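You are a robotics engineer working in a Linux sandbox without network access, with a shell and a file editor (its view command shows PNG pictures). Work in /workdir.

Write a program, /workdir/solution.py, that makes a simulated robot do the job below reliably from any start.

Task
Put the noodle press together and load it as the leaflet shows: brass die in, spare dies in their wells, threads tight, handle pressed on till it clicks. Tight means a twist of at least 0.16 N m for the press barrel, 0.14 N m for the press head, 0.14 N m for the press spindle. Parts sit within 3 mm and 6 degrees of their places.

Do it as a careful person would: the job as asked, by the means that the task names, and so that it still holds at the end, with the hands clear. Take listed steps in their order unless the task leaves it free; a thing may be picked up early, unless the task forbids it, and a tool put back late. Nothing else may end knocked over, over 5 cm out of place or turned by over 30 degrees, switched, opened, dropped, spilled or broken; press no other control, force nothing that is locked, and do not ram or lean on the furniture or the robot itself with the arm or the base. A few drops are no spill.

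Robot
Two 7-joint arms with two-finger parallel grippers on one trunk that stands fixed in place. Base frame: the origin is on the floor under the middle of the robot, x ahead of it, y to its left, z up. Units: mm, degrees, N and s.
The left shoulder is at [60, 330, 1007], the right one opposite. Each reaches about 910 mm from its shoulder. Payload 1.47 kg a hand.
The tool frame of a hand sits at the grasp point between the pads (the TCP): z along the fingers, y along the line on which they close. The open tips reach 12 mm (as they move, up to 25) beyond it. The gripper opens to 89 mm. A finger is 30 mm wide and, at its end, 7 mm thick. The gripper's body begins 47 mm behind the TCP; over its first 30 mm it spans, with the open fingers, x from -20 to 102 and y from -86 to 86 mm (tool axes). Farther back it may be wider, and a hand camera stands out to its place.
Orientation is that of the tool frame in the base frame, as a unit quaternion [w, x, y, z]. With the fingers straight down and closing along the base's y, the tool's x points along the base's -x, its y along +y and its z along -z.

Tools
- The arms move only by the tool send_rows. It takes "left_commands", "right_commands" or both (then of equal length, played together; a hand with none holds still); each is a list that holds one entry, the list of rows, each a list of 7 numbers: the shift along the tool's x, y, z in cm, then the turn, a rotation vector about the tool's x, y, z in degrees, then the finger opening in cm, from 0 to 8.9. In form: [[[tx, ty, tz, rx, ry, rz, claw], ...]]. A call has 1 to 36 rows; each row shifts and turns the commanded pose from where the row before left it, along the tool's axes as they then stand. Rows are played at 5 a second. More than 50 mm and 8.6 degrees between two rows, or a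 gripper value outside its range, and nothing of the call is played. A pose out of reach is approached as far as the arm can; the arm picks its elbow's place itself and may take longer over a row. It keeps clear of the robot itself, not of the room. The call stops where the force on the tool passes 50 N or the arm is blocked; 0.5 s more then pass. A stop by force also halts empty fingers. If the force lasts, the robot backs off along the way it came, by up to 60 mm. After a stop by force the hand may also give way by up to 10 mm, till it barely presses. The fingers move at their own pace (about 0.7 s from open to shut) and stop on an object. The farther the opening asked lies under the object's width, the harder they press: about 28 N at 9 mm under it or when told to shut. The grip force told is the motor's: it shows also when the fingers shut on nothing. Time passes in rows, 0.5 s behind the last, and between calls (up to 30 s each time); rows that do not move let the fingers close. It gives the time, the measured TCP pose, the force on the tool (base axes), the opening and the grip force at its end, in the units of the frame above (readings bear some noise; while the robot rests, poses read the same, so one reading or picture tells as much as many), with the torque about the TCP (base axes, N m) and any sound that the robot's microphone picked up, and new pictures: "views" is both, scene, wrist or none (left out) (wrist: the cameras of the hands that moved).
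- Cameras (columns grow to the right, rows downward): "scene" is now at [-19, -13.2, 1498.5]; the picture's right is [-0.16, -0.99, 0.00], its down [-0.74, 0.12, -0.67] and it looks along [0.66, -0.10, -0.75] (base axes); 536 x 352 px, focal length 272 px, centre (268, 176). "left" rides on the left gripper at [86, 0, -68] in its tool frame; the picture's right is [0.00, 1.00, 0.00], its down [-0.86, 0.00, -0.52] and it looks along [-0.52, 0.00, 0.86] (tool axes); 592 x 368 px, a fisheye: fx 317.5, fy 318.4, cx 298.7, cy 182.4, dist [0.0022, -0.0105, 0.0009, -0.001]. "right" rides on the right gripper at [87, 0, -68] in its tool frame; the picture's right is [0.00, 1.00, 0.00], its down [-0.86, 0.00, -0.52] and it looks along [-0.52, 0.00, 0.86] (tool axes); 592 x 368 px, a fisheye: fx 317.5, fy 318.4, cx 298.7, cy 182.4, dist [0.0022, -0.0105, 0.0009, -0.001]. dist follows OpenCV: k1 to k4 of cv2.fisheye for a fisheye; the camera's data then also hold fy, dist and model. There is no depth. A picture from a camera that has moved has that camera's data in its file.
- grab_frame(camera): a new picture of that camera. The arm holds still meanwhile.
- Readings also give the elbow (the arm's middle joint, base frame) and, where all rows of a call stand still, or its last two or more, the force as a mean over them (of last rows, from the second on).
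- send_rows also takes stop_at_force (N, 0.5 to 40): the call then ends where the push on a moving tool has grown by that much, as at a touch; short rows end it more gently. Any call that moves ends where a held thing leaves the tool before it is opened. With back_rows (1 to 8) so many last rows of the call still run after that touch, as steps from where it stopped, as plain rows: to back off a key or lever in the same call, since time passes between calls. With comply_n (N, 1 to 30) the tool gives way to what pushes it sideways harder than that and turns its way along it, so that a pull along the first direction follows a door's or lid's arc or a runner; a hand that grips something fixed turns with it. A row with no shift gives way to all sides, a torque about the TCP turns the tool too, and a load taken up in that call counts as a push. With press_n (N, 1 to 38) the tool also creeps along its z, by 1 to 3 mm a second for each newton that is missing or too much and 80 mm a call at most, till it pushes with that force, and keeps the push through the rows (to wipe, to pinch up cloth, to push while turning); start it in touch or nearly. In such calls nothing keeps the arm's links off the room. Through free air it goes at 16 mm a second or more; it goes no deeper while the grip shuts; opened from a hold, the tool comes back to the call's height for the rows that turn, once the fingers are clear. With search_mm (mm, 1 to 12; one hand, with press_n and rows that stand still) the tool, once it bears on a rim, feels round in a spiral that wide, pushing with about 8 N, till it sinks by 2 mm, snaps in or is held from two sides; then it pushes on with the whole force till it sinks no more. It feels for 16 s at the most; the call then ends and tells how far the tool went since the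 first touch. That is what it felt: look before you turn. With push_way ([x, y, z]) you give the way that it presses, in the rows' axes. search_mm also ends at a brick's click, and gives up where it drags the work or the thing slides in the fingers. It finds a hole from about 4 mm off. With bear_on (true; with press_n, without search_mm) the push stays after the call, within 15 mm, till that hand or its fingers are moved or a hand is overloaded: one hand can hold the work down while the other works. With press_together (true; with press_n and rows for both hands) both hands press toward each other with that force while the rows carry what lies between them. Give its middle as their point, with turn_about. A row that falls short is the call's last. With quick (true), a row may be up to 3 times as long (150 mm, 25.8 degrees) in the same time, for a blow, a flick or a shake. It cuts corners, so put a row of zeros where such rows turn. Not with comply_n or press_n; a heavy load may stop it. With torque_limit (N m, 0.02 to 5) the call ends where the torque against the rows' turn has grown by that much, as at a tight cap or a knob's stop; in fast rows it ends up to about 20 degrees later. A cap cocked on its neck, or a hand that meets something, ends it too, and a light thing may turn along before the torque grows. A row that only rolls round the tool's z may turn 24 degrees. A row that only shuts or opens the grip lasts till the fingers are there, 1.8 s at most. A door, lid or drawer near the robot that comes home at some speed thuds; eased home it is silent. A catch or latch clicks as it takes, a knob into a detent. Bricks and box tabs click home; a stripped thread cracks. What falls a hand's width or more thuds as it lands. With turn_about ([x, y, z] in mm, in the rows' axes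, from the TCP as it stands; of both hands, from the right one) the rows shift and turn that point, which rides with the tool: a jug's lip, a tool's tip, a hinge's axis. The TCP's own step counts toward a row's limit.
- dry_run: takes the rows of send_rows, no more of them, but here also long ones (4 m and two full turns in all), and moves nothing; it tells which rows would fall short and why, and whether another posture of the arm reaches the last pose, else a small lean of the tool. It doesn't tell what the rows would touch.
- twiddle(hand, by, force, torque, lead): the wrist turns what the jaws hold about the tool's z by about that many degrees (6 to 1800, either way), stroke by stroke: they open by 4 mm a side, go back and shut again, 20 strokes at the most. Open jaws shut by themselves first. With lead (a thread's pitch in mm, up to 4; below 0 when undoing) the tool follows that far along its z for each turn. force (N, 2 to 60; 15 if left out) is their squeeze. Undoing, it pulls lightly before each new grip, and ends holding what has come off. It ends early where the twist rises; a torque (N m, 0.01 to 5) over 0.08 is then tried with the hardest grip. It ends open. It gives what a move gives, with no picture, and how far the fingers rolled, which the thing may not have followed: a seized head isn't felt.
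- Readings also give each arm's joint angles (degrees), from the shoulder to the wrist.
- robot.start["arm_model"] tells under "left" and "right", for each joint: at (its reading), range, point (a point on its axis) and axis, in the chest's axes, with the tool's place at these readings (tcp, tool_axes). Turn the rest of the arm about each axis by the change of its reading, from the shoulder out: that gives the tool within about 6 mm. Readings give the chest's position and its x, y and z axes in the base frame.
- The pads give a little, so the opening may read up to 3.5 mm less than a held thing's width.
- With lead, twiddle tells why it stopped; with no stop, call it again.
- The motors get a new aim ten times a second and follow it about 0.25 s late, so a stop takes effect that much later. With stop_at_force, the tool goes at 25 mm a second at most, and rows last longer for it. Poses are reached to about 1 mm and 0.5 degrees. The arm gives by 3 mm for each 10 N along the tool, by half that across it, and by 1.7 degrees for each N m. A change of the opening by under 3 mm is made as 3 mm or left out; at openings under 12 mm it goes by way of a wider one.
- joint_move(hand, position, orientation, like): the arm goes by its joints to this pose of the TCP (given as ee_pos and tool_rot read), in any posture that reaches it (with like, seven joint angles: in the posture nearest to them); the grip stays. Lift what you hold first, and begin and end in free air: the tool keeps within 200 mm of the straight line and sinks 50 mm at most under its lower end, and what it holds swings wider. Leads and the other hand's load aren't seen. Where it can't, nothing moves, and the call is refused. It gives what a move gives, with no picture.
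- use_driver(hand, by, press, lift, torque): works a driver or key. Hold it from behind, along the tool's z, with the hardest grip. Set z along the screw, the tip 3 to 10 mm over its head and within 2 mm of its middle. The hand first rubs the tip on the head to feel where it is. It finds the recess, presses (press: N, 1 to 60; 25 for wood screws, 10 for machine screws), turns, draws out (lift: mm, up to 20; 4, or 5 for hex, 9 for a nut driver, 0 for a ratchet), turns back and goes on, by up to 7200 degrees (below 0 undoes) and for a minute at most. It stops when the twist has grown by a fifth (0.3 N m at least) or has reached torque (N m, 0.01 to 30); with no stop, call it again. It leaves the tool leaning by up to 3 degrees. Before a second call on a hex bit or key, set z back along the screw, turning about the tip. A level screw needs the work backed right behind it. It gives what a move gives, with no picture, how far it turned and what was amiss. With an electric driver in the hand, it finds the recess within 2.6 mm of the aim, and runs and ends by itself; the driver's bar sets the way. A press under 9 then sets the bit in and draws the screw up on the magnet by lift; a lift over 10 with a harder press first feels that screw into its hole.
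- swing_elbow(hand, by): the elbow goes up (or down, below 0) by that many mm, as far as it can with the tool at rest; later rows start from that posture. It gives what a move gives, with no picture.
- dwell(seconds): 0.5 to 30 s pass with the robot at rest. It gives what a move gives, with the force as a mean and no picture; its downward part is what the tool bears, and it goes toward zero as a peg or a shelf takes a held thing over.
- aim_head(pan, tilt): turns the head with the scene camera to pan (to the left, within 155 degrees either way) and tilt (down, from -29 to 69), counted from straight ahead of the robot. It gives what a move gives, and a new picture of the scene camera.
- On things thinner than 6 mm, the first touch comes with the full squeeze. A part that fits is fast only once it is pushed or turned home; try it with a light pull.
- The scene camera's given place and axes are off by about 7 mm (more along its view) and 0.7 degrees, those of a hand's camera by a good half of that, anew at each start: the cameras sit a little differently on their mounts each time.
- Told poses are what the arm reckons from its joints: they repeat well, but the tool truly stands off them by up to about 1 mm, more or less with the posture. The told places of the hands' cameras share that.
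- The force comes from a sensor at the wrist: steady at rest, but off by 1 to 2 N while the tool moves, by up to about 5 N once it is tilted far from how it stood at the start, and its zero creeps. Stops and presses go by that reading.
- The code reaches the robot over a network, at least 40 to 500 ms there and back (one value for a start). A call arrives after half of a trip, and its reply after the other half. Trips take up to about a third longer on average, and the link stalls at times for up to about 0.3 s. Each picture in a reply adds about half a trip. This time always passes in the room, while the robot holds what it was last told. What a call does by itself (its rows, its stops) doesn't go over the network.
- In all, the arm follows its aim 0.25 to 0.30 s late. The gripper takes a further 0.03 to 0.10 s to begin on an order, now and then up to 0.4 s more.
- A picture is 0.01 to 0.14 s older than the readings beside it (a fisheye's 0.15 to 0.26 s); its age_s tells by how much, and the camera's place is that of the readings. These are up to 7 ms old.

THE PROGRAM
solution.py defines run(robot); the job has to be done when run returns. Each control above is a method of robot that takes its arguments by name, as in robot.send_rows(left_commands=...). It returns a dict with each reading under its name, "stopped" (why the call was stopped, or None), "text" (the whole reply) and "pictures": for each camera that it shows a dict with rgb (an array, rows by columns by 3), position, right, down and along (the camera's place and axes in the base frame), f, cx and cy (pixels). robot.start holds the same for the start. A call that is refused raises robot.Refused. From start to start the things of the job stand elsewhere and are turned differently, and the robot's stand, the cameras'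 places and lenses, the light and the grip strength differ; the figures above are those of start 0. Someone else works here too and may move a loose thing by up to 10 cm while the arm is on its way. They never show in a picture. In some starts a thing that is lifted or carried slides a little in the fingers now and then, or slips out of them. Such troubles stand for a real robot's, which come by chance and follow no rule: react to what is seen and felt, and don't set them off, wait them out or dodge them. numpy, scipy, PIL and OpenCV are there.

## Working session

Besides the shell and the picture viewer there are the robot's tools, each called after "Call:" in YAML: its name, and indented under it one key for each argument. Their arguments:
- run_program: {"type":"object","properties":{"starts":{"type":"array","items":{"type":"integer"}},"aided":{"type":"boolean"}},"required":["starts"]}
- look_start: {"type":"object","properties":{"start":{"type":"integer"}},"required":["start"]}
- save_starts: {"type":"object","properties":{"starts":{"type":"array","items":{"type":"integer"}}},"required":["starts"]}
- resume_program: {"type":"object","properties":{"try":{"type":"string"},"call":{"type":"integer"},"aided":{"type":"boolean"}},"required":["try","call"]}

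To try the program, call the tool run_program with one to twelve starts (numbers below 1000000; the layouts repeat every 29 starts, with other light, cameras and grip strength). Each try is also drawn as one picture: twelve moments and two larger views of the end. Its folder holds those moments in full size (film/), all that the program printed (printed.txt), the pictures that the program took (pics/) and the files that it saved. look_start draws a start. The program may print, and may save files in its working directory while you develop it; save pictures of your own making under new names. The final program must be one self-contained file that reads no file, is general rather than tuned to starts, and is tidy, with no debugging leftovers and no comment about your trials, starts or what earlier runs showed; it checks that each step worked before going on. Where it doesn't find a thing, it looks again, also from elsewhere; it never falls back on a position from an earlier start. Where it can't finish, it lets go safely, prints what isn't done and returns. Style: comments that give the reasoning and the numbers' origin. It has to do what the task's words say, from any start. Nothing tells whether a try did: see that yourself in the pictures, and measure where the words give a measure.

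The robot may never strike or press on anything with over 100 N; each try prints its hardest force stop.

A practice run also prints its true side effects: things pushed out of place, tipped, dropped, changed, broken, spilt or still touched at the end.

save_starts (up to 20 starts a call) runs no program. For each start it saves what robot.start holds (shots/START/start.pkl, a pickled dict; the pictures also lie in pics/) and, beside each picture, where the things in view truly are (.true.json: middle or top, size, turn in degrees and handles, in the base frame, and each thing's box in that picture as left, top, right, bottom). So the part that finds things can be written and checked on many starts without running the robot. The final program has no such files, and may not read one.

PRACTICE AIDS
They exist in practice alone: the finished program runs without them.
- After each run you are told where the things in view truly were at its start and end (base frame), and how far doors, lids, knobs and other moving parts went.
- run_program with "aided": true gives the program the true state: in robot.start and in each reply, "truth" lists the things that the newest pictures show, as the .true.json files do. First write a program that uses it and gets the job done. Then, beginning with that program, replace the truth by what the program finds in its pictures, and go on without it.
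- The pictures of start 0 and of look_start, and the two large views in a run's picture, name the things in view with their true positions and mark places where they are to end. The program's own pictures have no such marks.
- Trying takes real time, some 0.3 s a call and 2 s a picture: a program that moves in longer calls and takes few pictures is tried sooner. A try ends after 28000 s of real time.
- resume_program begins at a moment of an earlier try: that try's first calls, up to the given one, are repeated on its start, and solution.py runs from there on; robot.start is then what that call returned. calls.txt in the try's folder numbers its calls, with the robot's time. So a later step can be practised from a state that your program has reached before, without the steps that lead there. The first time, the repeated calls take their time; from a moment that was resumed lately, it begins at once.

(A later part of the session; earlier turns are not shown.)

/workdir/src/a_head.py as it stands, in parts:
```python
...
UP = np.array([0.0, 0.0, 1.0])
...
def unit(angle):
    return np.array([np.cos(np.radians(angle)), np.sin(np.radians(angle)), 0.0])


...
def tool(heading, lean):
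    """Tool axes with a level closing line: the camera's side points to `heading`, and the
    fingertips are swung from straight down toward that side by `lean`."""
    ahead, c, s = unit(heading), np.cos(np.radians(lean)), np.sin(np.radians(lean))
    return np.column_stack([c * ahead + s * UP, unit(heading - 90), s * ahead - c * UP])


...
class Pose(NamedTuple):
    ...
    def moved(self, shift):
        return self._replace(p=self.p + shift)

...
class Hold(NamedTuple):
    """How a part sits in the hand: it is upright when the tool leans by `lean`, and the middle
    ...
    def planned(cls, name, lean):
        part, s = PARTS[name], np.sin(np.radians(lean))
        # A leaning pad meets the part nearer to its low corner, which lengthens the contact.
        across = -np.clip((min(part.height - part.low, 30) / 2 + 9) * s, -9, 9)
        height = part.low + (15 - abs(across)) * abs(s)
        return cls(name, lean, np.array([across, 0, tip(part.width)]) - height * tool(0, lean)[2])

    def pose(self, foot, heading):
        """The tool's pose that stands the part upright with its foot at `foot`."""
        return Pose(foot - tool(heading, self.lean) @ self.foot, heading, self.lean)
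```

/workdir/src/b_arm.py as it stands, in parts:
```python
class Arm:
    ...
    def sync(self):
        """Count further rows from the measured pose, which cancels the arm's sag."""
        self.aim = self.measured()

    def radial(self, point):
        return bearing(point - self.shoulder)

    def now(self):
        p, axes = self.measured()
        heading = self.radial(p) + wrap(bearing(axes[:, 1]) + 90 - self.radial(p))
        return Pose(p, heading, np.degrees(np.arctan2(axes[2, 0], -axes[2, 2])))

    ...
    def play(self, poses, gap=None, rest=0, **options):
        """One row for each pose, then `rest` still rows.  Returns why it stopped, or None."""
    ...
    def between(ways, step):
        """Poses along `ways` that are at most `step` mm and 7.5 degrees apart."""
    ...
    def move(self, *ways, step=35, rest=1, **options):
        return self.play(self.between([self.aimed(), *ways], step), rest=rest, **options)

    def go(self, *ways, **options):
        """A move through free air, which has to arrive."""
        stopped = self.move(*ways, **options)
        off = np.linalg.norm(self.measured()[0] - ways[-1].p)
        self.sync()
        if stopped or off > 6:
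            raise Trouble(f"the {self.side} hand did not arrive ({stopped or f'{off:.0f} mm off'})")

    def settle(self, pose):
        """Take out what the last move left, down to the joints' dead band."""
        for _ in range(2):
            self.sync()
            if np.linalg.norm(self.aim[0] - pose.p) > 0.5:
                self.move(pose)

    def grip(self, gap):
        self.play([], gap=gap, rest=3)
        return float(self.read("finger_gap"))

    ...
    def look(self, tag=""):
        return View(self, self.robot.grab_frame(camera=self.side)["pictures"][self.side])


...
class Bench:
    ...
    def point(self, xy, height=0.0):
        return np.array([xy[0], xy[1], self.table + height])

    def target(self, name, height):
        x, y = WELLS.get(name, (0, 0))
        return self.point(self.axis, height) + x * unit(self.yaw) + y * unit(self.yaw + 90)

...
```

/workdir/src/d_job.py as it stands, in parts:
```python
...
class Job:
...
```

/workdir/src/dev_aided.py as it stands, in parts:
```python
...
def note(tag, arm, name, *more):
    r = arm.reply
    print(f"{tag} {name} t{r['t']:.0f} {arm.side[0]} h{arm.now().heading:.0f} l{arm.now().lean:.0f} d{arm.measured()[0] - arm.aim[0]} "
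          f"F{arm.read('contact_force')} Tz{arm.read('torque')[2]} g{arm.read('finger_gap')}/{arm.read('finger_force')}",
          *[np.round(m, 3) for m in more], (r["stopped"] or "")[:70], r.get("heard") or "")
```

Call:
resume_program:
  try: "016_start25"
  call: 247
  aided: true

```text
start 25: the program ran to its end; ended at 420 s after 35 calls; force stops 0; side effects: noodle spindle is still touched; picture: runs/019_start25/film.png
truly, at the start (base frame, mm): noodle press stand middle [711.0, -49.0, 765.0], turned -93.0 degrees; brass die middle [552.0, -11.0, 744.0], turned -87.0 degrees; dough roll middle [689.0, -251.0, 757.0], turned -85.0 degrees; press piston middle [531.0, -358.0, 747.0], turned -113.0 degrees; silver die middle [692.0, -330.0, 744.0], turned -78.0 degrees; black die middle [565.0, 88.0, 744.0], turned -90.0 degrees; press barrel middle [704.0, 286.0, 780.0], turned -116.0 degrees; press head middle [787.0, 134.0, 751.0], turned -68.0 degrees; press spindle middle [765.0, -365.0, 773.0], turned -90.0 degrees; press handle middle [858.0, -142.0, 745.0], turned -82.0 degrees
truly, at the end (base frame, mm): noodle press stand middle [711.0, -48.0, 765.0], turned -93.0 degrees; brass die middle [711.0, -48.0, 796.0], turned -84.0 degrees; dough roll middle [711.0, -46.0, 827.0], turned -71.0 degrees; press piston middle [711.0, -48.0, 861.0], turned -79.0 degrees; silver die middle [692.0, -330.0, 744.0], turned -78.0 degrees; black die middle [565.0, 88.0, 744.0], turned -90.0 degrees; press barrel middle [711.0, -48.0, 832.0], turned -100.0 degrees; press head middle [711.0, -48.0, 885.0], turned -116.0 degrees; press spindle middle [691.0, -90.0, 962.0], turned -20.0 degrees; press handle middle [858.0, -142.0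, 745.0], turned -82.0 degrees; leaflet middle [1006.0, -120.0, 868.0], turned -94.0 degrees
3 g21.6/27.4 [ 764.  -366.3  996.4]  
   v006_r_x_spindle TRUE [765.0, -367.0, 964.0] yaw -87.0 tilt 1 [925.0, 1002.0] true-believed [ 0.58 -0.87  0.33]
row spindle t408 r h4 l13 d[-1.44 -2.19 -2.51] F[-0.1 -1.1 -1. ] Tz0.02 g21.6/27.8 [ 755.  -336.6  994.2]  
   v007_r_x_spindle TRUE [755.0, -336.0, 959.0] yaw -79.0 tilt 1 [921.0, 997.0] true-believed [-0.28  0.4  -2.47]
row spindle t409 r h12 l13 d[-0.48 -1.64 -0.83] F[0.3 0.1 0. ] Tz-0.01 g21.6/28.0 [ 747.8 -305.4  995.9]  
   v008_r_x_spindle TRUE [748.0, -305.0, 961.0] yaw -71.0 tilt 1 [922.0, 999.0] true-believed [-0.3   0.16 -2.17]
row spindle t410 r h19 l13 d[-0.56 -0.41 -0.34] F[-0.4 -0.6  0.7] Tz0.01 g21.6/27.7 [ 739.5 -273.4  996.4]  
   v009_r_x_spindle TRUE [740.0, -273.0, 961.0] yaw -64.0 tilt 1 [923.0, 1000.0] true-believed [ 0.01  0.18 -2.67]
row spindle t411 r h26 l13 d[-1.15 -1.72 -1.87] F[-0.1 -0.7 -1.2] Tz0.01 g21.6/27.8 [ 730.7 -244.   994.9]  
   v010_r_x_spindle TRUE [731.0, -244.0, 960.0] yaw -56.0 tilt 1 [922.0, 998.0] true-believed [-0.14 -0.2  -2.17]
row spindle t412 r h34 l13 d[-0.6  -0.48  0.4 ] F[ 0.3  0.  -0.4] Tz0.0 g21.6/27.9 [ 723.  -212.   997.1]  
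   v011_r_x_spindle TRUE [724.0, -212.0, 962.0] yaw -49.0 tilt 1 [924.0, 1000.0] true-believed [ 0.56 -0.38 -2.37]
row spindle t413 r h41 l13 d[-0.09 -0.24  1.08] F[-0.3 -0.3 -0.2] Tz0.0 g21.6/27.9 [ 715.3 -181.   997.8]  
   v012_r_x_spindle TRUE [716.0, -182.0, 962.0] yaw -42.0 tilt 1 [924.0, 1001.0] true-believed [ 0.27 -1.22 -3.07]
row spindle t414 r h49 l13 d[-0.83  0.28  0.93] F[-0.3  0.2 -0.1] Tz-0.02 g21.6/27.4 [ 706.3 -149.8  997.7]  
   v013_r_x_spindle TRUE [707.0, -150.0, 963.0] yaw -34.0 tilt 1 [924.0, 1001.0] true-believed [ 0.33 -0.48 -1.97]
row spindle t415 r h56 l13 d[-0.69 -0.58  0.57] F[-0.1  0.1 -0.5] Tz-0.01 g21.6/27.8 [ 698.2 -119.9  997.3]  
   v014_r_x_spindle TRUE [699.0, -120.0, 962.0] yaw -27.0 tilt 1 [924.0, 1000.0] true-believed [ 0.44 -0.54 -2.57]
row spindle t416 r h63 l13 d[-0.77 -1.04  0.26] F[-0.1 -0.5 -1.1] Tz0.0 g21.6/28.2 [689.9 -89.6 997. ]  
   v015_r_x_spindle TRUE [690.0, -90.0, 962.0] yaw -19.0 tilt 1 [924.0, 1000.0] true-believed [-0.22 -0.93 -2.27]
   v016_r_x_spindle TRUE [691.0, -90.0, 962.0] yaw -20.0 tilt 1 [924.0, 1001.0] true-believed [ 0.58 -1.03 -2.77]
   v017_r_x_spindle TRUE [691.0, -90.0, 962.0] yaw -20.0 tilt 1 [924.0, 1001.0] true-believed [ 0.58 -1.03 -2.77]
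   v018_r_x_spindle TRUE [691.0, -90.0, 962.0] yaw -20.0 tilt 1 [924.0, 1001.0] true-believed [ 0.58 -1.03 -2.77]
```

```bash
cd /workdir; cut -c1-220 runs/019_start25/printed.txt
```

```text
   v001_r_x_spindle TRUE [765.0, -366.0, 821.0] yaw -90.0 tilt 0 [783.0, 859.0] true-believed [ 0.01 -0.64  0.03]
Pose(p=array([ 764.7, -365.2,  853.7]), heading=np.float64(-2.9123917660525085), lean=np.float64(12.876646561351487)) Pose(p=array([ 764.7 , -365.2 ,  996.73]), heading=np.float64(-2.9123917660525085), lean=np.float64(12
row spindle t403 r h-3 l13 d[ 0.08 -0.72 -0.52] F[-0.3 -0.2 -0.6] Tz0.0 g22.0/27.8 [ 764.8 -365.9  881.8]  
   v002_r_x_spindle TRUE [766.0, -367.0, 849.0] yaw -90.0 tilt 1 [810.0, 887.0] true-believed [ 0.65 -1.27 -0.07]
row spindle t404 r h-3 l13 d[-0.14 -0.62 -0.05] F[-0.2 -0.2 -0.3] Tz-0.01 g22.0/28.0 [ 764.6 -365.8  910.9]  
   v003_r_x_spindle TRUE [766.0, -367.0, 878.0] yaw -90.0 tilt 1 [840.0, 917.0] true-believed [ 0.98 -1.37 -0.17]
row spindle t405 r h-3 l13 d[-0.17 -0.33  0.35] F[-0.7 -0.4  0.3] Tz0.01 g22.0/27.9 [ 764.5 -365.5  939.9]  
   v004_r_x_spindle TRUE [765.0, -366.0, 906.0] yaw -90.0 tilt 1 [868.0, 944.0] true-believed [ 0.08 -0.67 -1.17]
row spindle t406 r h-3 l13 d[-0.51 -0.22  0.32] F[-0.5 -0.6  0. ] Tz0.03 g21.6/28.2 [ 764.2 -365.4  968.4]  
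   v005_r_x_spindle TRUE [765.0, -366.0, 936.0] yaw -87.0 tilt 1 [897.0, 974.0] true-believed [ 0.31 -0.76  0.33]
row spindle t407 r h-3 l13 d[-0.73 -1.12 -0.3 ] F[-0.2 -0.5  0.1] Tz0.03 g21.6/27.4 [ 764.  -366.3  996.4]  
   v006_r_x_spindle TRUE [765.0, -367.0, 964.0] yaw -87.0 tilt 1 [925.0, 1002.0] true-believed [ 0.58 -0.87  0.33]
row spindle t408 r h4 l13 d[-1.44 -2.19 -2.51] F[-0.1 -1.1 -1. ] Tz0.02 g21.6/27.8 [ 755.  -336.6  994.2]  
   v007_r_x_spindle TRUE [755.0, -336.0, 959.0] yaw -79.0 tilt 1 [921.0, 997.0] true-believed [-0.28  0.4  -2.47]
row spindle t409 r h12 l13 d[-0.48 -1.64 -0.83] F[0.3 0.1 0. ] Tz-0.01 g21.6/28.0 [ 747.8 -305.4  995.9]  
   v008_r_x_spindle TRUE [748.0, -305.0, 961.0] yaw -71.0 tilt 1 [922.0, 999.0] true-believed [-0.3   0.16 -2.17]
row spindle t410 r h19 l13 d[-0.56 -0.41 -0.34] F[-0.4 -0.6  0.7] Tz0.01 g21.6/27.7 [ 739.5 -273.4  996.4]  
   v009_r_x_spindle TRUE [740.0, -273.0, 961.0] yaw -64.0 tilt 1 [923.0, 1000.0] true-believed [ 0.01  0.18 -2.67]
row spindle t411 r h26 l13 d[-1.15 -1.72 -1.87] F[-0.1 -0.7 -1.2] Tz0.01 g21.6/27.8 [ 730.7 -244.   994.9]  
   v010_r_x_spindle TRUE [731.0, -244.0, 960.0] yaw -56.0 tilt 1 [922.0, 998.0] true-believed [-0.14 -0.2  -2.17]
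row spindle t412 r h34 l13 d[-0.6  -0.48  0.4 ] F[ 0.3  0.  -0.4] Tz0.0 g21.6/27.9 [ 723.  -212.   997.1]  
   v011_r_x_spindle TRUE [724.0, -212.0, 962.0] yaw -49.0 tilt 1 [924.0, 1000.0] true-believed [ 0.56 -0.38 -2.37]
row spindle t413 r h41 l13 d[-0.09 -0.24  1.08] F[-0.3 -0.3 -0.2] Tz0.0 g21.6/27.9 [ 715.3 -181.   997.8]  
   v012_r_x_spindle TRUE [716.0, -182.0, 962.0] yaw -42.0 tilt 1 [924.0, 1001.0] true-believed [ 0.27 -1.22 -3.07]
row spindle t414 r h49 l13 d[-0.83  0.28  0.93] F[-0.3  0.2 -0.1] Tz-0.02 g21.6/27.4 [ 706.3 -149.8  997.7]  
   v013_r_x_spindle TRUE [707.0, -150.0, 963.0] yaw -34.0 tilt 1 [924.0, 1001.0] true-believed [ 0.33 -0.48 -1.97]
row spindle t415 r h56 l13 d[-0.69 -0.58  0.57] F[-0.1  0.1 -0.5] Tz-0.01 g21.6/27.8 [ 698.2 -119.9  997.3]  
   v014_r_x_spindle TRUE [699.0, -120.0, 962.0] yaw -27.0 tilt 1 [924.0, 1000.0] true-believed [ 0.44 -0.54 -2.57]
row spindle t416 r h63 l13 d[-0.77 -1.04  0.26] F[-0.1 -0.5 -1.1] Tz0.0 g21.6/28.2 [689.9 -89.6 997. ]  
   v015_r_x_spindle TRUE [690.0, -90.0, 962.0] yaw -19.0 tilt 1 [924.0, 1000.0] true-believed [-0.22 -0.93 -2.27]
   v016_r_x_spindle TRUE [691.0, -90.0, 962.0] yaw -20.0 tilt 1 [924.0, 1001.0] true-believed [ 0.58 -1.03 -2.77]
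   v017_r_x_spindle TRUE [691.0, -90.0, 962.0] yaw -20.0 tilt 1 [924.0, 1001.0] true-believed [ 0.58 -1.03 -2.77]
   v018_r_x_spindle TRUE [691.0, -90.0, 962.0] yaw -20.0 tilt 1 [924.0, 1001.0] true-believed [ 0.58 -1.03 -2.77]
```

```bash
cd /workdir; cat > src/dev_ex1.py <<'E'
def run(robot):
    j = Job(robot); a = j.arms[1]; b=j.bench; n="spindle"; a.gap=0
    a.hold=Hold.planned(n,13); b.axis=np.array([711,-48.])
    put=a.radial(b.target(n,0))+40
    start=a.now(); goal=a.hold.pose(b.target(n,191),put).moved(-45*unit(put)); up=start._replace(p=np.r_[start.p[:2],goal.p[2]])
    s=a.play(a.between([start,up,goal],35),rest=2); note("row",a,n,a.now().p); a.look("x spindle")
    for k in range(4):
        r=robot.grab_frame(camera="scene"); print(r['t'],[(t['centre'],t['tilt']) for t in r['truth'] if 'spin' in t['name']]); a.look("x spindle")
E
cat src/a_head.py src/b_arm.py src/dev_truth.py src/d_job.py src/dev_aided.py src/dev_ex1.py > solution.py
```

```text
(no output)
```

Call:
resume_program:
  try: "016_start25"
  call: 247
  aided: true

```text
start 25: the program crashed; ended at 405 s after 3 calls; force stops 0; side effects: noodle spindle is still touched; picture: runs/020_start25/film.png
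truly, at the start (base frame, mm): noodle press stand middle [711.0, -49.0, 765.0], turned -93.0 degrees; brass die middle [552.0, -11.0, 744.0], turned -87.0 degrees; dough roll middle [689.0, -251.0, 757.0], turned -85.0 degrees; press piston middle [531.0, -358.0, 747.0], turned -113.0 degrees; silver die middle [692.0, -330.0, 744.0], turned -78.0 degrees; black die middle [565.0, 88.0, 744.0], turned -90.0 degrees; press barrel middle [704.0, 286.0, 780.0], turned -116.0 degrees; press head middle [787.0, 134.0, 751.0], turned -68.0 degrees; press spindle middle [765.0, -365.0, 773.0], turned -90.0 degrees; press handle middle [858.0, -142.0, 745.0], turned -82.0 degrees
truly, at the end (base frame, mm): noodle press stand middle [711.0, -48.0, 765.0], turned -93.0 degrees; press piston middle [711.0, -48.0, 861.0], turned -79.0 degrees; silver die middle [692.0, -330.0, 744.0], turned -78.0 degrees; black die middle [565.0, 88.0, 744.0], turned -90.0 degrees; press barrel middle [711.0, -48.0, 832.0], turned -100.0 degrees; press head middle [711.0, -48.0, 885.0], turned -116.0 degrees; press spindle middle [691.0, -89.0, 964.0], turned -24.0 degrees; press handle middle [858.0, -142.0, 745.0], turned -82.0 degrees; leaflet middle [1006.0, -120.0, 868.0], turned -94.0 degrees
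row spindle t405 r h63 l13 d[-0.64 -0.12  0.25] F[-0.1  0.1 -0.9] Tz-0.01 g22.0/27.8 [690.  -88.7 997. ]  
   v001_r_x_spindle TRUE [691.0, -89.0, 964.0] yaw -24.0 tilt 1 [926.0, 1002.0] true-believed [ 0.67 -0.69 -0.27]
Traceback (most recent call last):
  File "solution.py", line 788, in run
    r=robot.grab_frame(camera="scene"); print(r['t'],[(t['centre'],t['tilt']) for t in r['truth'] if 'spin' in t['name']]); a.look("x spindle")
                                              ~^^^^^
KeyError: 't'
```

```bash
cd /workdir; cat > src/dev_ex1.py <<'E'
def run(robot):
    j = Job(robot); a = j.arms[1]; b=j.bench; n="spindle"; a.gap=0
    a.hold=Hold.planned(n,13); b.axis=np.array([711,-48.])
    put=a.radial(b.target(n,0))+40
    start=a.now(); goal=a.hold.pose(b.target(n,191),put).moved(-45*unit(put)); up=start._replace(p=np.r_[start.p[:2],goal.p[2]])
    for k in range(16):
        s=a.play(a.between([start,up,goal] if k%2==0 else [goal,up,start],[33,40,28,36][k//2%4]),rest=2); note("lap",a,n,k); a.look("x spindle")
        if s: break
E
cat src/a_head.py src/b_arm.py src/dev_truth.py src/d_job.py src/dev_aided.py src/dev_ex1.py > solution.py
```

```text
(no output)
```

Call:
resume_program:
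  try: "016_start25"
  call: 247
  aided: true

```text
start 25: the program ran to its end; ended at 404 s after 2 calls; force stops 0; side effects: noodle spindle on the floor; picture: runs/021_start25/film.png
truly, at the start (base frame, mm): noodle press stand middle [711.0, -49.0, 765.0], turned -93.0 degrees; brass die middle [552.0, -11.0, 744.0], turned -87.0 degrees; dough roll middle [689.0, -251.0, 757.0], turned -85.0 degrees; press piston middle [531.0, -358.0, 747.0], turned -113.0 degrees; silver die middle [692.0, -330.0, 744.0], turned -78.0 degrees; black die middle [565.0, 88.0, 744.0], turned -90.0 degrees; press barrel middle [704.0, 286.0, 780.0], turned -116.0 degrees; press head middle [787.0, 134.0, 751.0], turned -68.0 degrees; press spindle middle [765.0, -365.0, 773.0], turned -90.0 degrees; press handle middle [858.0, -142.0, 745.0], turned -82.0 degrees
truly, at the end (base frame, mm): noodle press stand middle [711.0, -48.0, 765.0], turned -93.0 degrees; press piston middle [711.0, -48.0, 861.0], turned -79.0 degrees; silver die middle [692.0, -330.0, 744.0], turned -78.0 degrees; black die middle [565.0, 88.0, 744.0], turned -90.0 degrees; press barrel middle [711.0, -48.0, 832.0], turned -100.0 degrees; press head middle [711.0, -48.0, 885.0], turned -116.0 degrees; press handle middle [858.0, -142.0, 745.0], turned -82.0 degrees; leaflet middle [1006.0, -120.0, 868.0], turned -94.0 degrees
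lap spindle t404 r h55 l13 d[0. 0. 0.] F[-0.4  0.2  0.3] Tz-0.01 g0.0/22.6 0 stopped in row 13 (right hand): the held thing left the tool; the comm thud, thud, thud
   v001_r_x_spindle TRUE [120.0, -663.0, 106.0] yaw -88.0 tilt 39 [67.0, 145.0] true-believed [-579.64 -537.88 -858.37]
```

```bash
cd /workdir; cut -c1-220 runs/021_start25/printed.txt | head -12
```

```text
lap spindle t404 r h55 l13 d[0. 0. 0.] F[-0.4  0.2  0.3] Tz-0.01 g0.0/22.6 0 stopped in row 13 (right hand): the held thing left the tool; the comm thud, thud, thud
   v001_r_x_spindle TRUE [120.0, -663.0, 106.0] yaw -88.0 tilt 39 [67.0, 145.0] true-believed [-579.64 -537.88 -858.37]
```

```bash
cd /workdir; cat > src/dev_ex1.py <<'E'
def run(robot):
    j = Job(robot); a = j.arms[1]; b=j.bench; n="spindle"; a.gap=0
    a.hold=Hold.planned(n,13); b.axis=np.array([711,-48.]); print(a.hold)
    a.move(a.now().moved(-50*UP),step=3,stop_at_force=4); note("back",a,n); a.grip(36); a.sync(); a.look("x spindle")
    X0,LOW,LEAN=0,48,13
    h=Hold(n,LEAN,np.array([X0,0,25])-(LOW+(15+X0)*np.sin(np.radians(LEAN)))*tool(0,LEAN)[2]); pose=h.pose(b.point((765,-365.5)),-3)
    a.move(pose,step=5); a.settle(pose); a.grip(0); a.hold=h; note("grip",a,n); a.look("x spindle"); a.go(pose.moved(48*UP),step=8)
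    put=a.radial(b.target(n,0))+40
    start=a.now(); goal=a.hold.pose(b.target(n,191),put).moved(-45*unit(put)); up=start._replace(p=np.r_[start.p[:2],goal.p[2]])
    for k in range(12):
        s=a.play(a.between([start,up,goal] if k%2==0 else [goal,up,start],[33,40,28,36][k//2%4]),rest=2); note("lap",a,n,k); a.look("x spindle")
        if s: break
E
cat src/a_head.py src/b_arm.py src/dev_truth.py src/d_job.py src/dev_aided.py src/dev_ex1.py > solution.py
```

```text
(no output)
```

Call:
resume_program:
  try: "016_start25"
  call: 247
  aided: true

```text
start 25: the program ran to its end; ended at 460 s after 33 calls; force stops 0; side effects: noodle spindle is still touched; picture: runs/022_start25/film.png
truly, at the start (base frame, mm): noodle press stand middle [711.0, -49.0, 765.0], turned -93.0 degrees; brass die middle [552.0, -11.0, 744.0], turned -87.0 degrees; dough roll middle [689.0, -251.0, 757.0], turned -85.0 degrees; press piston middle [531.0, -358.0, 747.0], turned -113.0 degrees; silver die middle [692.0, -330.0, 744.0], turned -78.0 degrees; black die middle [565.0, 88.0, 744.0], turned -90.0 degrees; press barrel middle [704.0, 286.0, 780.0], turned -116.0 degrees; press head middle [787.0, 134.0, 751.0], turned -68.0 degrees; press spindle middle [765.0, -365.0, 773.0], turned -90.0 degrees; press handle middle [858.0, -142.0, 745.0], turned -82.0 degrees
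truly, at the end (base frame, mm): noodle press stand middle [711.0, -48.0, 765.0], turned -93.0 degrees; silver die middle [692.0, -330.0, 744.0], turned -78.0 degrees; black die middle [565.0, 88.0, 744.0], turned -90.0 degrees; press barrel middle [711.0, -48.0, 832.0], turned -100.0 degrees; press head middle [711.0, -48.0, 885.0], turned -116.0 degrees; press spindle middle [764.0, -366.0, 820.0], turned -87.0 degrees; press handle middle [858.0, -142.0, 745.0], turned -82.0 degrees; leaflet middle [1006.0, -120.0, 868.0], turned -94.0 degrees; potted basil middle [1090.0, -620.0, 841.0], turned 180.0 degrees
366.0, 773.0] yaw -88.0 tilt 0 [735.0, 811.0] true-believed [ 0.17 -0.96  0.05]
lap spindle t417 r h63 l13 d[ 0.16  0.04 -0.23] F[ 0.  -0.9 -0.3] Tz0.01 g21.6/27.7 0  
   v003_r_x_spindle TRUE [691.0, -89.0, 964.0] yaw -23.0 tilt 0 [926.0, 1002.0] true-believed [-0.19 -0.79  0.23]
lap spindle t421 r h-3 l13 d[ 0.09 -0.02 -0.44] F[-0.3 -0.3 -0.5] Tz0.0 g21.6/27.6 1  
   v004_r_x_spindle TRUE [765.0, -366.0, 821.0] yaw -89.0 tilt 1 [783.0, 859.0] true-believed [-0.33 -1.2   0.05]
lap spindle t424 r h63 l13 d[ 0.29  0.11 -0.44] F[ 0.   0.  -0.3] Tz0.0 g21.6/27.7 2  
   v005_r_x_spindle TRUE [691.0, -89.0, 963.0] yaw -22.0 tilt 1 [925.0, 1002.0] true-believed [-0.21 -0.93 -0.59]
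lap spindle t428 r h-3 l13 d[-0.12  0.39  0.02] F[-0.3 -0.8 -0.2] Tz0.02 g21.6/27.9 3  
   v006_r_x_spindle TRUE [765.0, -366.0, 821.0] yaw -89.0 tilt 1 [783.0, 859.0] true-believed [-0.28 -1.52 -0.38]
lap spindle t432 r h63 l13 d[0.08 0.27 0.23] F[ 0.  -0.3 -0.6] Tz-0.01 g21.6/28.3 4  
   v007_r_x_spindle TRUE [691.0, -89.0, 964.0] yaw -22.0 tilt 1 [926.0, 1002.0] true-believed [-0.06 -1.06 -0.28]
lap spindle t437 r h-3 l13 d[-0.62 -0.14 -0.55] F[-0.2 -0.6 -0.5] Tz0.02 g21.6/27.8 5  
   v008_r_x_spindle TRUE [765.0, -366.0, 821.0] yaw -89.0 tilt 1 [783.0, 859.0] true-believed [ 0.3  -1.1   0.14]
lap spindle t441 r h63 l13 d[0.15 0.54 0.03] F[ 0.   0.1 -0.5] Tz-0.01 g21.6/28.0 6  
   v009_r_x_spindle TRUE [691.0, -89.0, 964.0] yaw -22.0 tilt 1 [926.0, 1002.0] true-believed [-0.11 -1.43 -0.09]
lap spindle t444 r h-3 l13 d[-0.45 -0.   -0.09] F[-0.1 -0.1 -0.4] Tz-0.01 g21.6/28.4 7  
   v010_r_x_spindle TRUE [765.0, -366.0, 820.0] yaw -87.0 tilt 0 [782.0, 858.0] true-believed [ 0.02 -1.19 -1.28]
lap spindle t448 r h63 l13 d[ 0.37 -0.01 -0.38] F[ 0.2 -0.4 -0.5] Tz0.01 g21.6/27.2 8  
   v011_r_x_spindle TRUE [691.0, -89.0, 962.0] yaw -21.0 tilt 0 [924.0, 1000.0] true-believed [-0.37 -0.59 -1.56]
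lap spindle t452 r h-3 l13 d[ 0.16 -0.28 -0.52] F[-0.4 -0.4 -0.2] Tz0.01 g21.6/27.5 9  
   v012_r_x_spindle TRUE [765.0, -366.0, 820.0] yaw -87.0 tilt 0 [782.0, 858.0] true-believed [-0.5  -0.82 -0.87]
lap spindle t456 r h63 l13 d[ 0.15  0.18 -0.32] F[ 0.1  0.  -0.6] Tz0.0 g21.6/28.1 10  
   v013_r_x_spindle TRUE [691.0, -89.0, 962.0] yaw -21.0 tilt 0 [924.0, 1000.0] true-believed [-0.19 -0.9  -1.67]
lap spindle t459 r h-3 l13 d[-0.86  0.03 -0.53] F[-0.6 -0.6  0. ] Tz0.03 g21.6/28.1 11  
   v014_r_x_spindle TRUE [764.0, -366.0, 820.0] yaw -87.0 tilt 0 [781.0, 858.0] true-believed [-0.33 -1.28 -0.85]
```

```bash
cd /workdir; cut -c1-220 runs/022_start25/printed.txt | head -14
```

```text
Hold(name='spindle', lean=13, foot=array([-15.56,   0.  ,  69.  ]))
back spindle t404 r h-3 l13 d[0. 0. 0.] F[-0.3 -0.4 -0.7] Tz0.01 g22.0/27.8 stopped in row 13 (right hand): the force on the tool changed by as mu 
   v001_r_x_spindle TRUE [765.0, -366.0, 773.0] yaw -88.0 tilt 0 [735.0, 811.0] true-believed [ -0.15  -0.96 -15.77]
grip spindle t411 r h-3 l13 d[-0.11  0.63 -0.04] F[-0.4 -0.4  0.2] Tz0.0 g21.6/28.0  
   v002_r_x_spindle TRUE [765.0, -366.0, 773.0] yaw -88.0 tilt 0 [735.0, 811.0] true-believed [ 0.17 -0.96  0.05]
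lap spindle t417 r h63 l13 d[ 0.16  0.04 -0.23] F[ 0.  -0.9 -0.3] Tz0.01 g21.6/27.7 0  
   v003_r_x_spindle TRUE [691.0, -89.0, 964.0] yaw -23.0 tilt 0 [926.0, 1002.0] true-believed [-0.19 -0.79  0.23]
lap spindle t421 r h-3 l13 d[ 0.09 -0.02 -0.44] F[-0.3 -0.3 -0.5] Tz0.0 g21.6/27.6 1  
   v004_r_x_spindle TRUE [765.0, -366.0, 821.0] yaw -89.0 tilt 1 [783.0, 859.0] true-believed [-0.33 -1.2   0.05]
lap spindle t424 r h63 l13 d[ 0.29  0.11 -0.44] F[ 0.   0.  -0.3] Tz0.0 g21.6/27.7 2  
   v005_r_x_spindle TRUE [691.0, -89.0, 963.0] yaw -22.0 tilt 1 [925.0, 1002.0] true-believed [-0.21 -0.93 -0.59]
lap spindle t428 r h-3 l13 d[-0.12  0.39  0.02] F[-0.3 -0.8 -0.2] Tz0.02 g21.6/27.9 3  
   v006_r_x_spindle TRUE [765.0, -366.0, 821.0] yaw -89.0 tilt 1 [783.0, 859.0] true-believed [-0.28 -1.52 -0.38]
lap spindle t432 r h63 l13 d[0.08 0.27 0.23] F[ 0.  -0.3 -0.6] Tz-0.01 g21.6/28.3 4  
```

```bash
cd /workdir; sed -i 's/X0,LOW,LEAN=0,48,13/X0,LOW,LEAN=-4.4,43,13/' src/dev_ex1.py; cat src/a_head.py src/b_arm.py src/dev_truth.py src/d_job.py src/dev_aided.py src/dev_ex1.py > solution.py
```

```text
(no output)
```

Call:
resume_program:
  try: "016_start25"
  call: 247
  aided: true

```text
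start 25: the program ran to its end; ended at 424 s after 15 calls; force stops 0; side effects: none; picture: runs/023_start25/film.png
truly, at the start (base frame, mm): noodle press stand middle [711.0, -49.0, 765.0], turned -93.0 degrees; brass die middle [552.0, -11.0, 744.0], turned -87.0 degrees; dough roll middle [689.0, -251.0, 757.0], turned -85.0 degrees; press piston middle [531.0, -358.0, 747.0], turned -113.0 degrees; silver die middle [692.0, -330.0, 744.0], turned -78.0 degrees; black die middle [565.0, 88.0, 744.0], turned -90.0 degrees; press barrel middle [704.0, 286.0, 780.0], turned -116.0 degrees; press head middle [787.0, 134.0, 751.0], turned -68.0 degrees; press spindle middle [765.0, -365.0, 773.0], turned -90.0 degrees; press handle middle [858.0, -142.0, 745.0], turned -82.0 degrees
truly, at the end (base frame, mm): noodle press stand middle [711.0, -48.0, 765.0], turned -93.0 degrees; press piston middle [711.0, -48.0, 861.0], turned -79.0 degrees; silver die middle [692.0, -330.0, 744.0], turned -78.0 degrees; black die middle [565.0, 88.0, 744.0], turned -90.0 degrees; press barrel middle [711.0, -48.0, 832.0], turned -100.0 degrees; press head middle [711.0, -48.0, 885.0], turned -116.0 degrees; press spindle middle [693.0, -127.0, 759.0], turned -23.0 degrees; press handle middle [858.0, -142.0, 745.0], turned -82.0 degrees; leaflet middle [1006.0, -120.0, 868.0], turned -94.0 degrees
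Hold(name='spindle', lean=13, foot=array([-15.56,   0.  ,  69.  ]))
back spindle t404 r h-3 l13 d[0. 0. 0.] F[-0.5 -0.4 -0.3] Tz0.01 g22.0/27.8 stopped in row 13 (right hand): the force on the tool changed by as mu 
   v001_r_x_spindle TRUE [765.0, -365.0, 773.0] yaw -88.0 tilt 0 [735.0, 811.0] true-believed [ -0.15  -0.16 -15.17]
grip spindle t411 r h-3 l13 d[-0.46  0.27 -0.45] F[ 0.  -0.2  0.5] Tz0.0 g21.6/27.8  
   v002_r_x_spindle TRUE [765.0, -366.0, 773.0] yaw -88.0 tilt 1 [735.0, 811.0] true-believed [ 0.47 -0.87  0.43]
lap spindle t417 r h63 l13 d[-0.73  0.37 -0.05] F[-0.1 -0.4 -0.5] Tz-0.01 g21.6/28.0 0  
   v003_r_x_spindle TRUE [690.0, -89.0, 964.0] yaw -22.0 tilt 0 [926.0, 1002.0] true-believed [-0.08 -1.21  0.03]
lap spindle t421 r h-3 l13 d[ 0.38 -0.47 -0.15] F[-0.1 -0.3 -0.3] Tz0.0 g21.6/27.6 1  
   v004_r_x_spindle TRUE [765.0, -367.0, 821.0] yaw -88.0 tilt 0 [783.0, 859.0] true-believed [ 0.04 -1.33  0.53]
lap spindle t424 r h51 l13 d[0. 0. 0.] F[0.1 0.4 0.3] Tz0.01 g0.0/22.4 2 stopped in row 12 (right hand): the held thing left the tool; the comm thud
   v005_r_x_spindle TRUE [690.0, -123.0, 761.0] yaw 136.0 tilt 95 [745.0, 777.0] true-believed [ -14.51   16.8  -203.57]
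```

```bash
cd /workdir; cut -c1-220 runs/023_start25/printed.txt | head -12
```

```text
Hold(name='spindle', lean=13, foot=array([-15.56,   0.  ,  69.  ]))
back spindle t404 r h-3 l13 d[0. 0. 0.] F[-0.5 -0.4 -0.3] Tz0.01 g22.0/27.8 stopped in row 13 (right hand): the force on the tool changed by as mu 
   v001_r_x_spindle TRUE [765.0, -365.0, 773.0] yaw -88.0 tilt 0 [735.0, 811.0] true-believed [ -0.15  -0.16 -15.17]
grip spindle t411 r h-3 l13 d[-0.46  0.27 -0.45] F[ 0.  -0.2  0.5] Tz0.0 g21.6/27.8  
   v002_r_x_spindle TRUE [765.0, -366.0, 773.0] yaw -88.0 tilt 1 [735.0, 811.0] true-believed [ 0.47 -0.87  0.43]
lap spindle t417 r h63 l13 d[-0.73  0.37 -0.05] F[-0.1 -0.4 -0.5] Tz-0.01 g21.6/28.0 0  
   v003_r_x_spindle TRUE [690.0, -89.0, 964.0] yaw -22.0 tilt 0 [926.0, 1002.0] true-believed [-0.08 -1.21  0.03]
lap spindle t421 r h-3 l13 d[ 0.38 -0.47 -0.15] F[-0.1 -0.3 -0.3] Tz0.0 g21.6/27.6 1  
   v004_r_x_spindle TRUE [765.0, -367.0, 821.0] yaw -88.0 tilt 0 [783.0, 859.0] true-believed [ 0.04 -1.33  0.53]
lap spindle t424 r h51 l13 d[0. 0. 0.] F[0.1 0.4 0.3] Tz0.01 g0.0/22.4 2 stopped in row 12 (right hand): the held thing left the tool; the comm thud
   v005_r_x_spindle TRUE [690.0, -123.0, 761.0] yaw 136.0 tilt 95 [745.0, 777.0] true-believed [ -14.51   16.8  -203.57]
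```

```bash
cd /workdir; cat > src/dev_ex1.py <<'E'
def run(robot):
    j = Job(robot); a = j.arms[1]; b=j.bench; n="spindle"; a.gap=0
    a.hold=Hold.planned(n,13); b.axis=np.array([711,-48.]); spot=b.point((765,-365.7))
    for X0,LOW,LEAN in VAR:
        a.move(a.hold.pose(spot+40*UP,-3)); a.sync(); a.move(a.hold.pose(spot-3*UP,-3),step=3,stop_at_force=4); a.grip(36); a.sync()
        h=Hold(n,LEAN,np.array([X0,0,25])-(LOW+(15+X0)*np.sin(np.radians(LEAN)))*tool(0,LEAN)[2]); pose=h.pose(spot,-3)
        a.move(pose,step=5); a.settle(pose); a.grip(0); a.hold=h; print("VARIANT",X0,LOW,LEAN); a.look("x spindle"); a.go(pose.moved(48*UP),step=8)
        put=a.radial(b.target(n,0))+40
        start=a.now(); goal=a.hold.pose(b.target(n,191),put).moved(-45*unit(put)); up=start._replace(p=np.r_[start.p[:2],goal.p[2]])
        for k in range(10):
            st=[33,40,28,36][k%4]
            s=a.play(a.between([start,up,goal,up,start],st),rest=0)
            if s or k%3==0: note("lap",a,n,k); a.look("x spindle")
            if s: return
VAR=[(-3,35,13),(-6,48,25),(-4.4,49,13)]
E
cat src/a_head.py src/b_arm.py src/dev_truth.py src/d_job.py src/dev_aided.py src/dev_ex1.py > solution.py
```

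```text
(no output)
```

Call:
resume_program:
  try: "016_start25"
  call: 247
  aided: true

```text
start 25: the program ran to its end; ended at 416 s after 9 calls; force stops 0; side effects: none; picture: runs/024_start25/film.png
truly, at the start (base frame, mm): noodle press stand middle [711.0, -49.0, 765.0], turned -93.0 degrees; brass die middle [552.0, -11.0, 744.0], turned -87.0 degrees; dough roll middle [689.0, -251.0, 757.0], turned -85.0 degrees; press piston middle [531.0, -358.0, 747.0], turned -113.0 degrees; silver die middle [692.0, -330.0, 744.0], turned -78.0 degrees; black die middle [565.0, 88.0, 744.0], turned -90.0 degrees; press barrel middle [704.0, 286.0, 780.0], turned -116.0 degrees; press head middle [787.0, 134.0, 751.0], turned -68.0 degrees; press spindle middle [765.0, -365.0, 773.0], turned -90.0 degrees; press handle middle [858.0, -142.0, 745.0], turned -82.0 degrees
truly, at the end (base frame, mm): noodle press stand middle [711.0, -48.0, 765.0], turned -93.0 degrees; press piston middle [711.0, -48.0, 861.0], turned -79.0 degrees; silver die middle [692.0, -330.0, 744.0], turned -78.0 degrees; black die middle [565.0, 88.0, 744.0], turned -90.0 degrees; press barrel middle [711.0, -48.0, 832.0], turned -100.0 degrees; press head middle [711.0, -48.0, 885.0], turned -116.0 degrees; press spindle middle [632.0, -108.0, 751.0], turned -60.0 degrees; press handle middle [858.0, -142.0, 745.0], turned -82.0 degrees; leaflet middle [1006.0, -120.0, 868.0], turned -94.0 degrees
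VARIANT -3 35 13
   v001_r_x_spindle TRUE [764.0, -366.0, 773.0] yaw -87.0 tilt 2 [735.0, 811.0] true-believed [-1.19 -0.26 -0.06]
lap spindle t416 r h54 l13 d[0. 0. 0.] F[0.1 0.  0.6] Tz0.0 g0.0/22.6 0 stopped in row 16 (right hand): the held thing left the tool; the comm thud
   v002_r_x_spindle TRUE [632.0, -107.0, 751.0] yaw -64.0 tilt 102 [730.0, 772.0] true-believed [ -68.73   18.47 -211.86]
```

```bash
cd /workdir; cut -c1-220 runs/024_start25/printed.txt | head -24
```

```text
VARIANT -3 35 13
   v001_r_x_spindle TRUE [764.0, -366.0, 773.0] yaw -87.0 tilt 2 [735.0, 811.0] true-believed [-1.19 -0.26 -0.06]
lap spindle t416 r h54 l13 d[0. 0. 0.] F[0.1 0.  0.6] Tz0.0 g0.0/22.6 0 stopped in row 16 (right hand): the held thing left the tool; the comm thud
   v002_r_x_spindle TRUE [632.0, -107.0, 751.0] yaw -64.0 tilt 102 [730.0, 772.0] true-believed [ -68.73   18.47 -211.86]
```

```bash
cd /workdir; ls; ls src dev runs; cat build.sh; cat src/a_head.py
```

```text
__pycache__
build.sh
dev
pics
runs
shots
solution.py
src
start0
dev:
ex1.py
ex10.py
ex2.py
ex3.py
ex4.py
ex5.py
ex6.py
ex7.py
ex8.py
ex9.py
geo1.py
geo2.py
layouts.pkl
lib0.py
lib1.py
mont.py
mount24r.npy
plan_test.py
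vis0.py

runs:
003_start4
004_start0
005_start24
006_start24
007_start24
008_start24
009_start24
010_start24
011_start24
012_start24
013_start24
014_start24
015_start24
016_start0
016_start25
017_start0
018_start0
019_start25
020_start25
021_start25
022_start25
023_start25
024_start25

src:
a_head.py
b_arm.py
d_job.py
dev_aided.py
dev_ex1.py
dev_truth.py
#!/bin/bash
# usage: build.sh truth|dev|final
cd /workdir
case $1 in
 truth) cat src/a_head.py src/b_arm.py src/dev_truth.py src/d_job.py src/dev_aided.py > solution.py;;
esac
python3 -m py_compile solution.py
"""Assemble and load the noodle press in the order of its leaflet.

1 stand, 2 brass die, 3 barrel, 4 dough, 5 piston, 6 head, 7 spindle, 8 handle,
9 spare dies (seen from the label: black in the left well, silver in the right).

Every place is measured with the hand cameras, which are first calibrated on the
stand.  Units are mm, degrees, N and N m; heights count from the table top.
"""
from dataclasses import dataclass
from typing import NamedTuple

import cv2
import numpy as np
from scipy.optimize import least_squares
from scipy.spatial.transform import Rotation

UP = np.array([0.0, 0.0, 1.0])


class Trouble(Exception):
    """A step did not go as it should; it may be tried again."""


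@dataclass(frozen=True)
class Part:
    radius: float       # of its widest ring
    height: float
    width: float        # between the pads
    low: float          # no finger may reach below this height over its foot
    rim: float          # height of the opening that its foot enters
    rest: float         # height of its foot when the hand has put it in
    home: float         # height of its foot in the finished press
    pitch: float = 0    # of its right-hand thread
    tight: float = 0    # twist that the task asks for


# Sizes of the press.  `low` keeps the fingers off the rim that the part enters, off the head's
# disc and off the spindle's holder.  Dough and piston slide the rest of the way by themselves.
PARTS = {
    "brass die": Part(23, 18, 46, 6, 60, 55, 52),
    "barrel": Part(32, 90, 54, 52, 60, 58, 52, pitch=3, tight=0.16),
    "dough": Part(21.5, 44, 43, 24, 142, 121, 70),
    "piston": Part(23, 24, 46, 11, 142, 133, 114),
    "head": Part(31, 32, 34, 15.5, 142, 139, 133, pitch=3, tight=0.14),
    "spindle": Part(11, 76, 22, 43, 166, 158, 138, pitch=4, tight=0.14),
    "handle": Part(13, 20, 26, 3, 214, 203, 202),
    "black die": Part(23, 18, 46, 6, 14, 10, 10),
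    "silver die": Part(23, 18, 46, 6, 14, 10, 10),
}
# In the stand's own axes: x away from the label side, y to the left.
WELLS = {"black die": (-12.0, 70.7), "silver die": (-12.0, -70.7)}
PLATE = (62.0, 102.0, 10.0)     # half depth, half length, height
BAR = 56.0                      # half length of the handle
HOLDER = (20.0, 26.0)           # radius and height of the cup that the spindle comes in


def unit(angle):
    return np.array([np.cos(np.radians(angle)), np.sin(np.radians(angle)), 0.0])


def bearing(v):
    return np.degrees(np.arctan2(v[1], v[0]))


def wrap(angle, period=360):
    return (angle + period / 2) % period - period / 2


def turned(rotvec):
    return Rotation.from_rotvec(rotvec, degrees=True).as_matrix()


def rotvec(matrix):
    return Rotation.from_matrix(matrix).as_rotvec(degrees=True)


def tool(heading, lean):
    """Tool axes with a level closing line: the camera's side points to `heading`, and the
    fingertips are swung from straight down toward that side by `lean`."""
    ahead, c, s = unit(heading), np.cos(np.radians(lean)), np.sin(np.radians(lean))
    return np.column_stack([c * ahead + s * UP, unit(heading - 90), s * ahead - c * UP])


def tip(gap):
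    """How far the fingertips reach beyond the TCP; they swing on parallel links."""
    return np.interp(gap, [0, 22, 36, 46, 56, 70, 89], [24.7, 25, 24.5, 23.6, 22, 18.7, 12.3])


class Pose(NamedTuple):
    p: np.ndarray
    heading: float
    lean: float

    @property
    def axes(self):
        return tool(self.heading, self.lean)

    def moved(self, shift):
        return self._replace(p=self.p + shift)

    def toward(self, other, share):
        return Pose(*(a + (b - a) * share for a, b in zip(self, other)))


class Hold(NamedTuple):
    """How a part sits in the hand: it is upright when the tool leans by `lean`, and the middle
    of its foot is at `foot` in tool axes."""
    name: str
    lean: float
    foot: np.ndarray

    @classmethod
    def planned(cls, name, lean):
        part, s = PARTS[name], np.sin(np.radians(lean))
        # A leaning pad meets the part nearer to its low corner, which lengthens the contact.
        across = -np.clip((min(part.height - part.low, 30) / 2 + 9) * s, -9, 9)
        height = part.low + (15 - abs(across)) * abs(s)
        return cls(name, lean, np.array([across, 0, tip(part.width)]) - height * tool(0, lean)[2])

    def pose(self, foot, heading):
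        """The tool's pose that stands the part upright with its foot at `foot`."""
        return Pose(foot - tool(heading, self.lean) @ self.foot, heading, self.lean)
```

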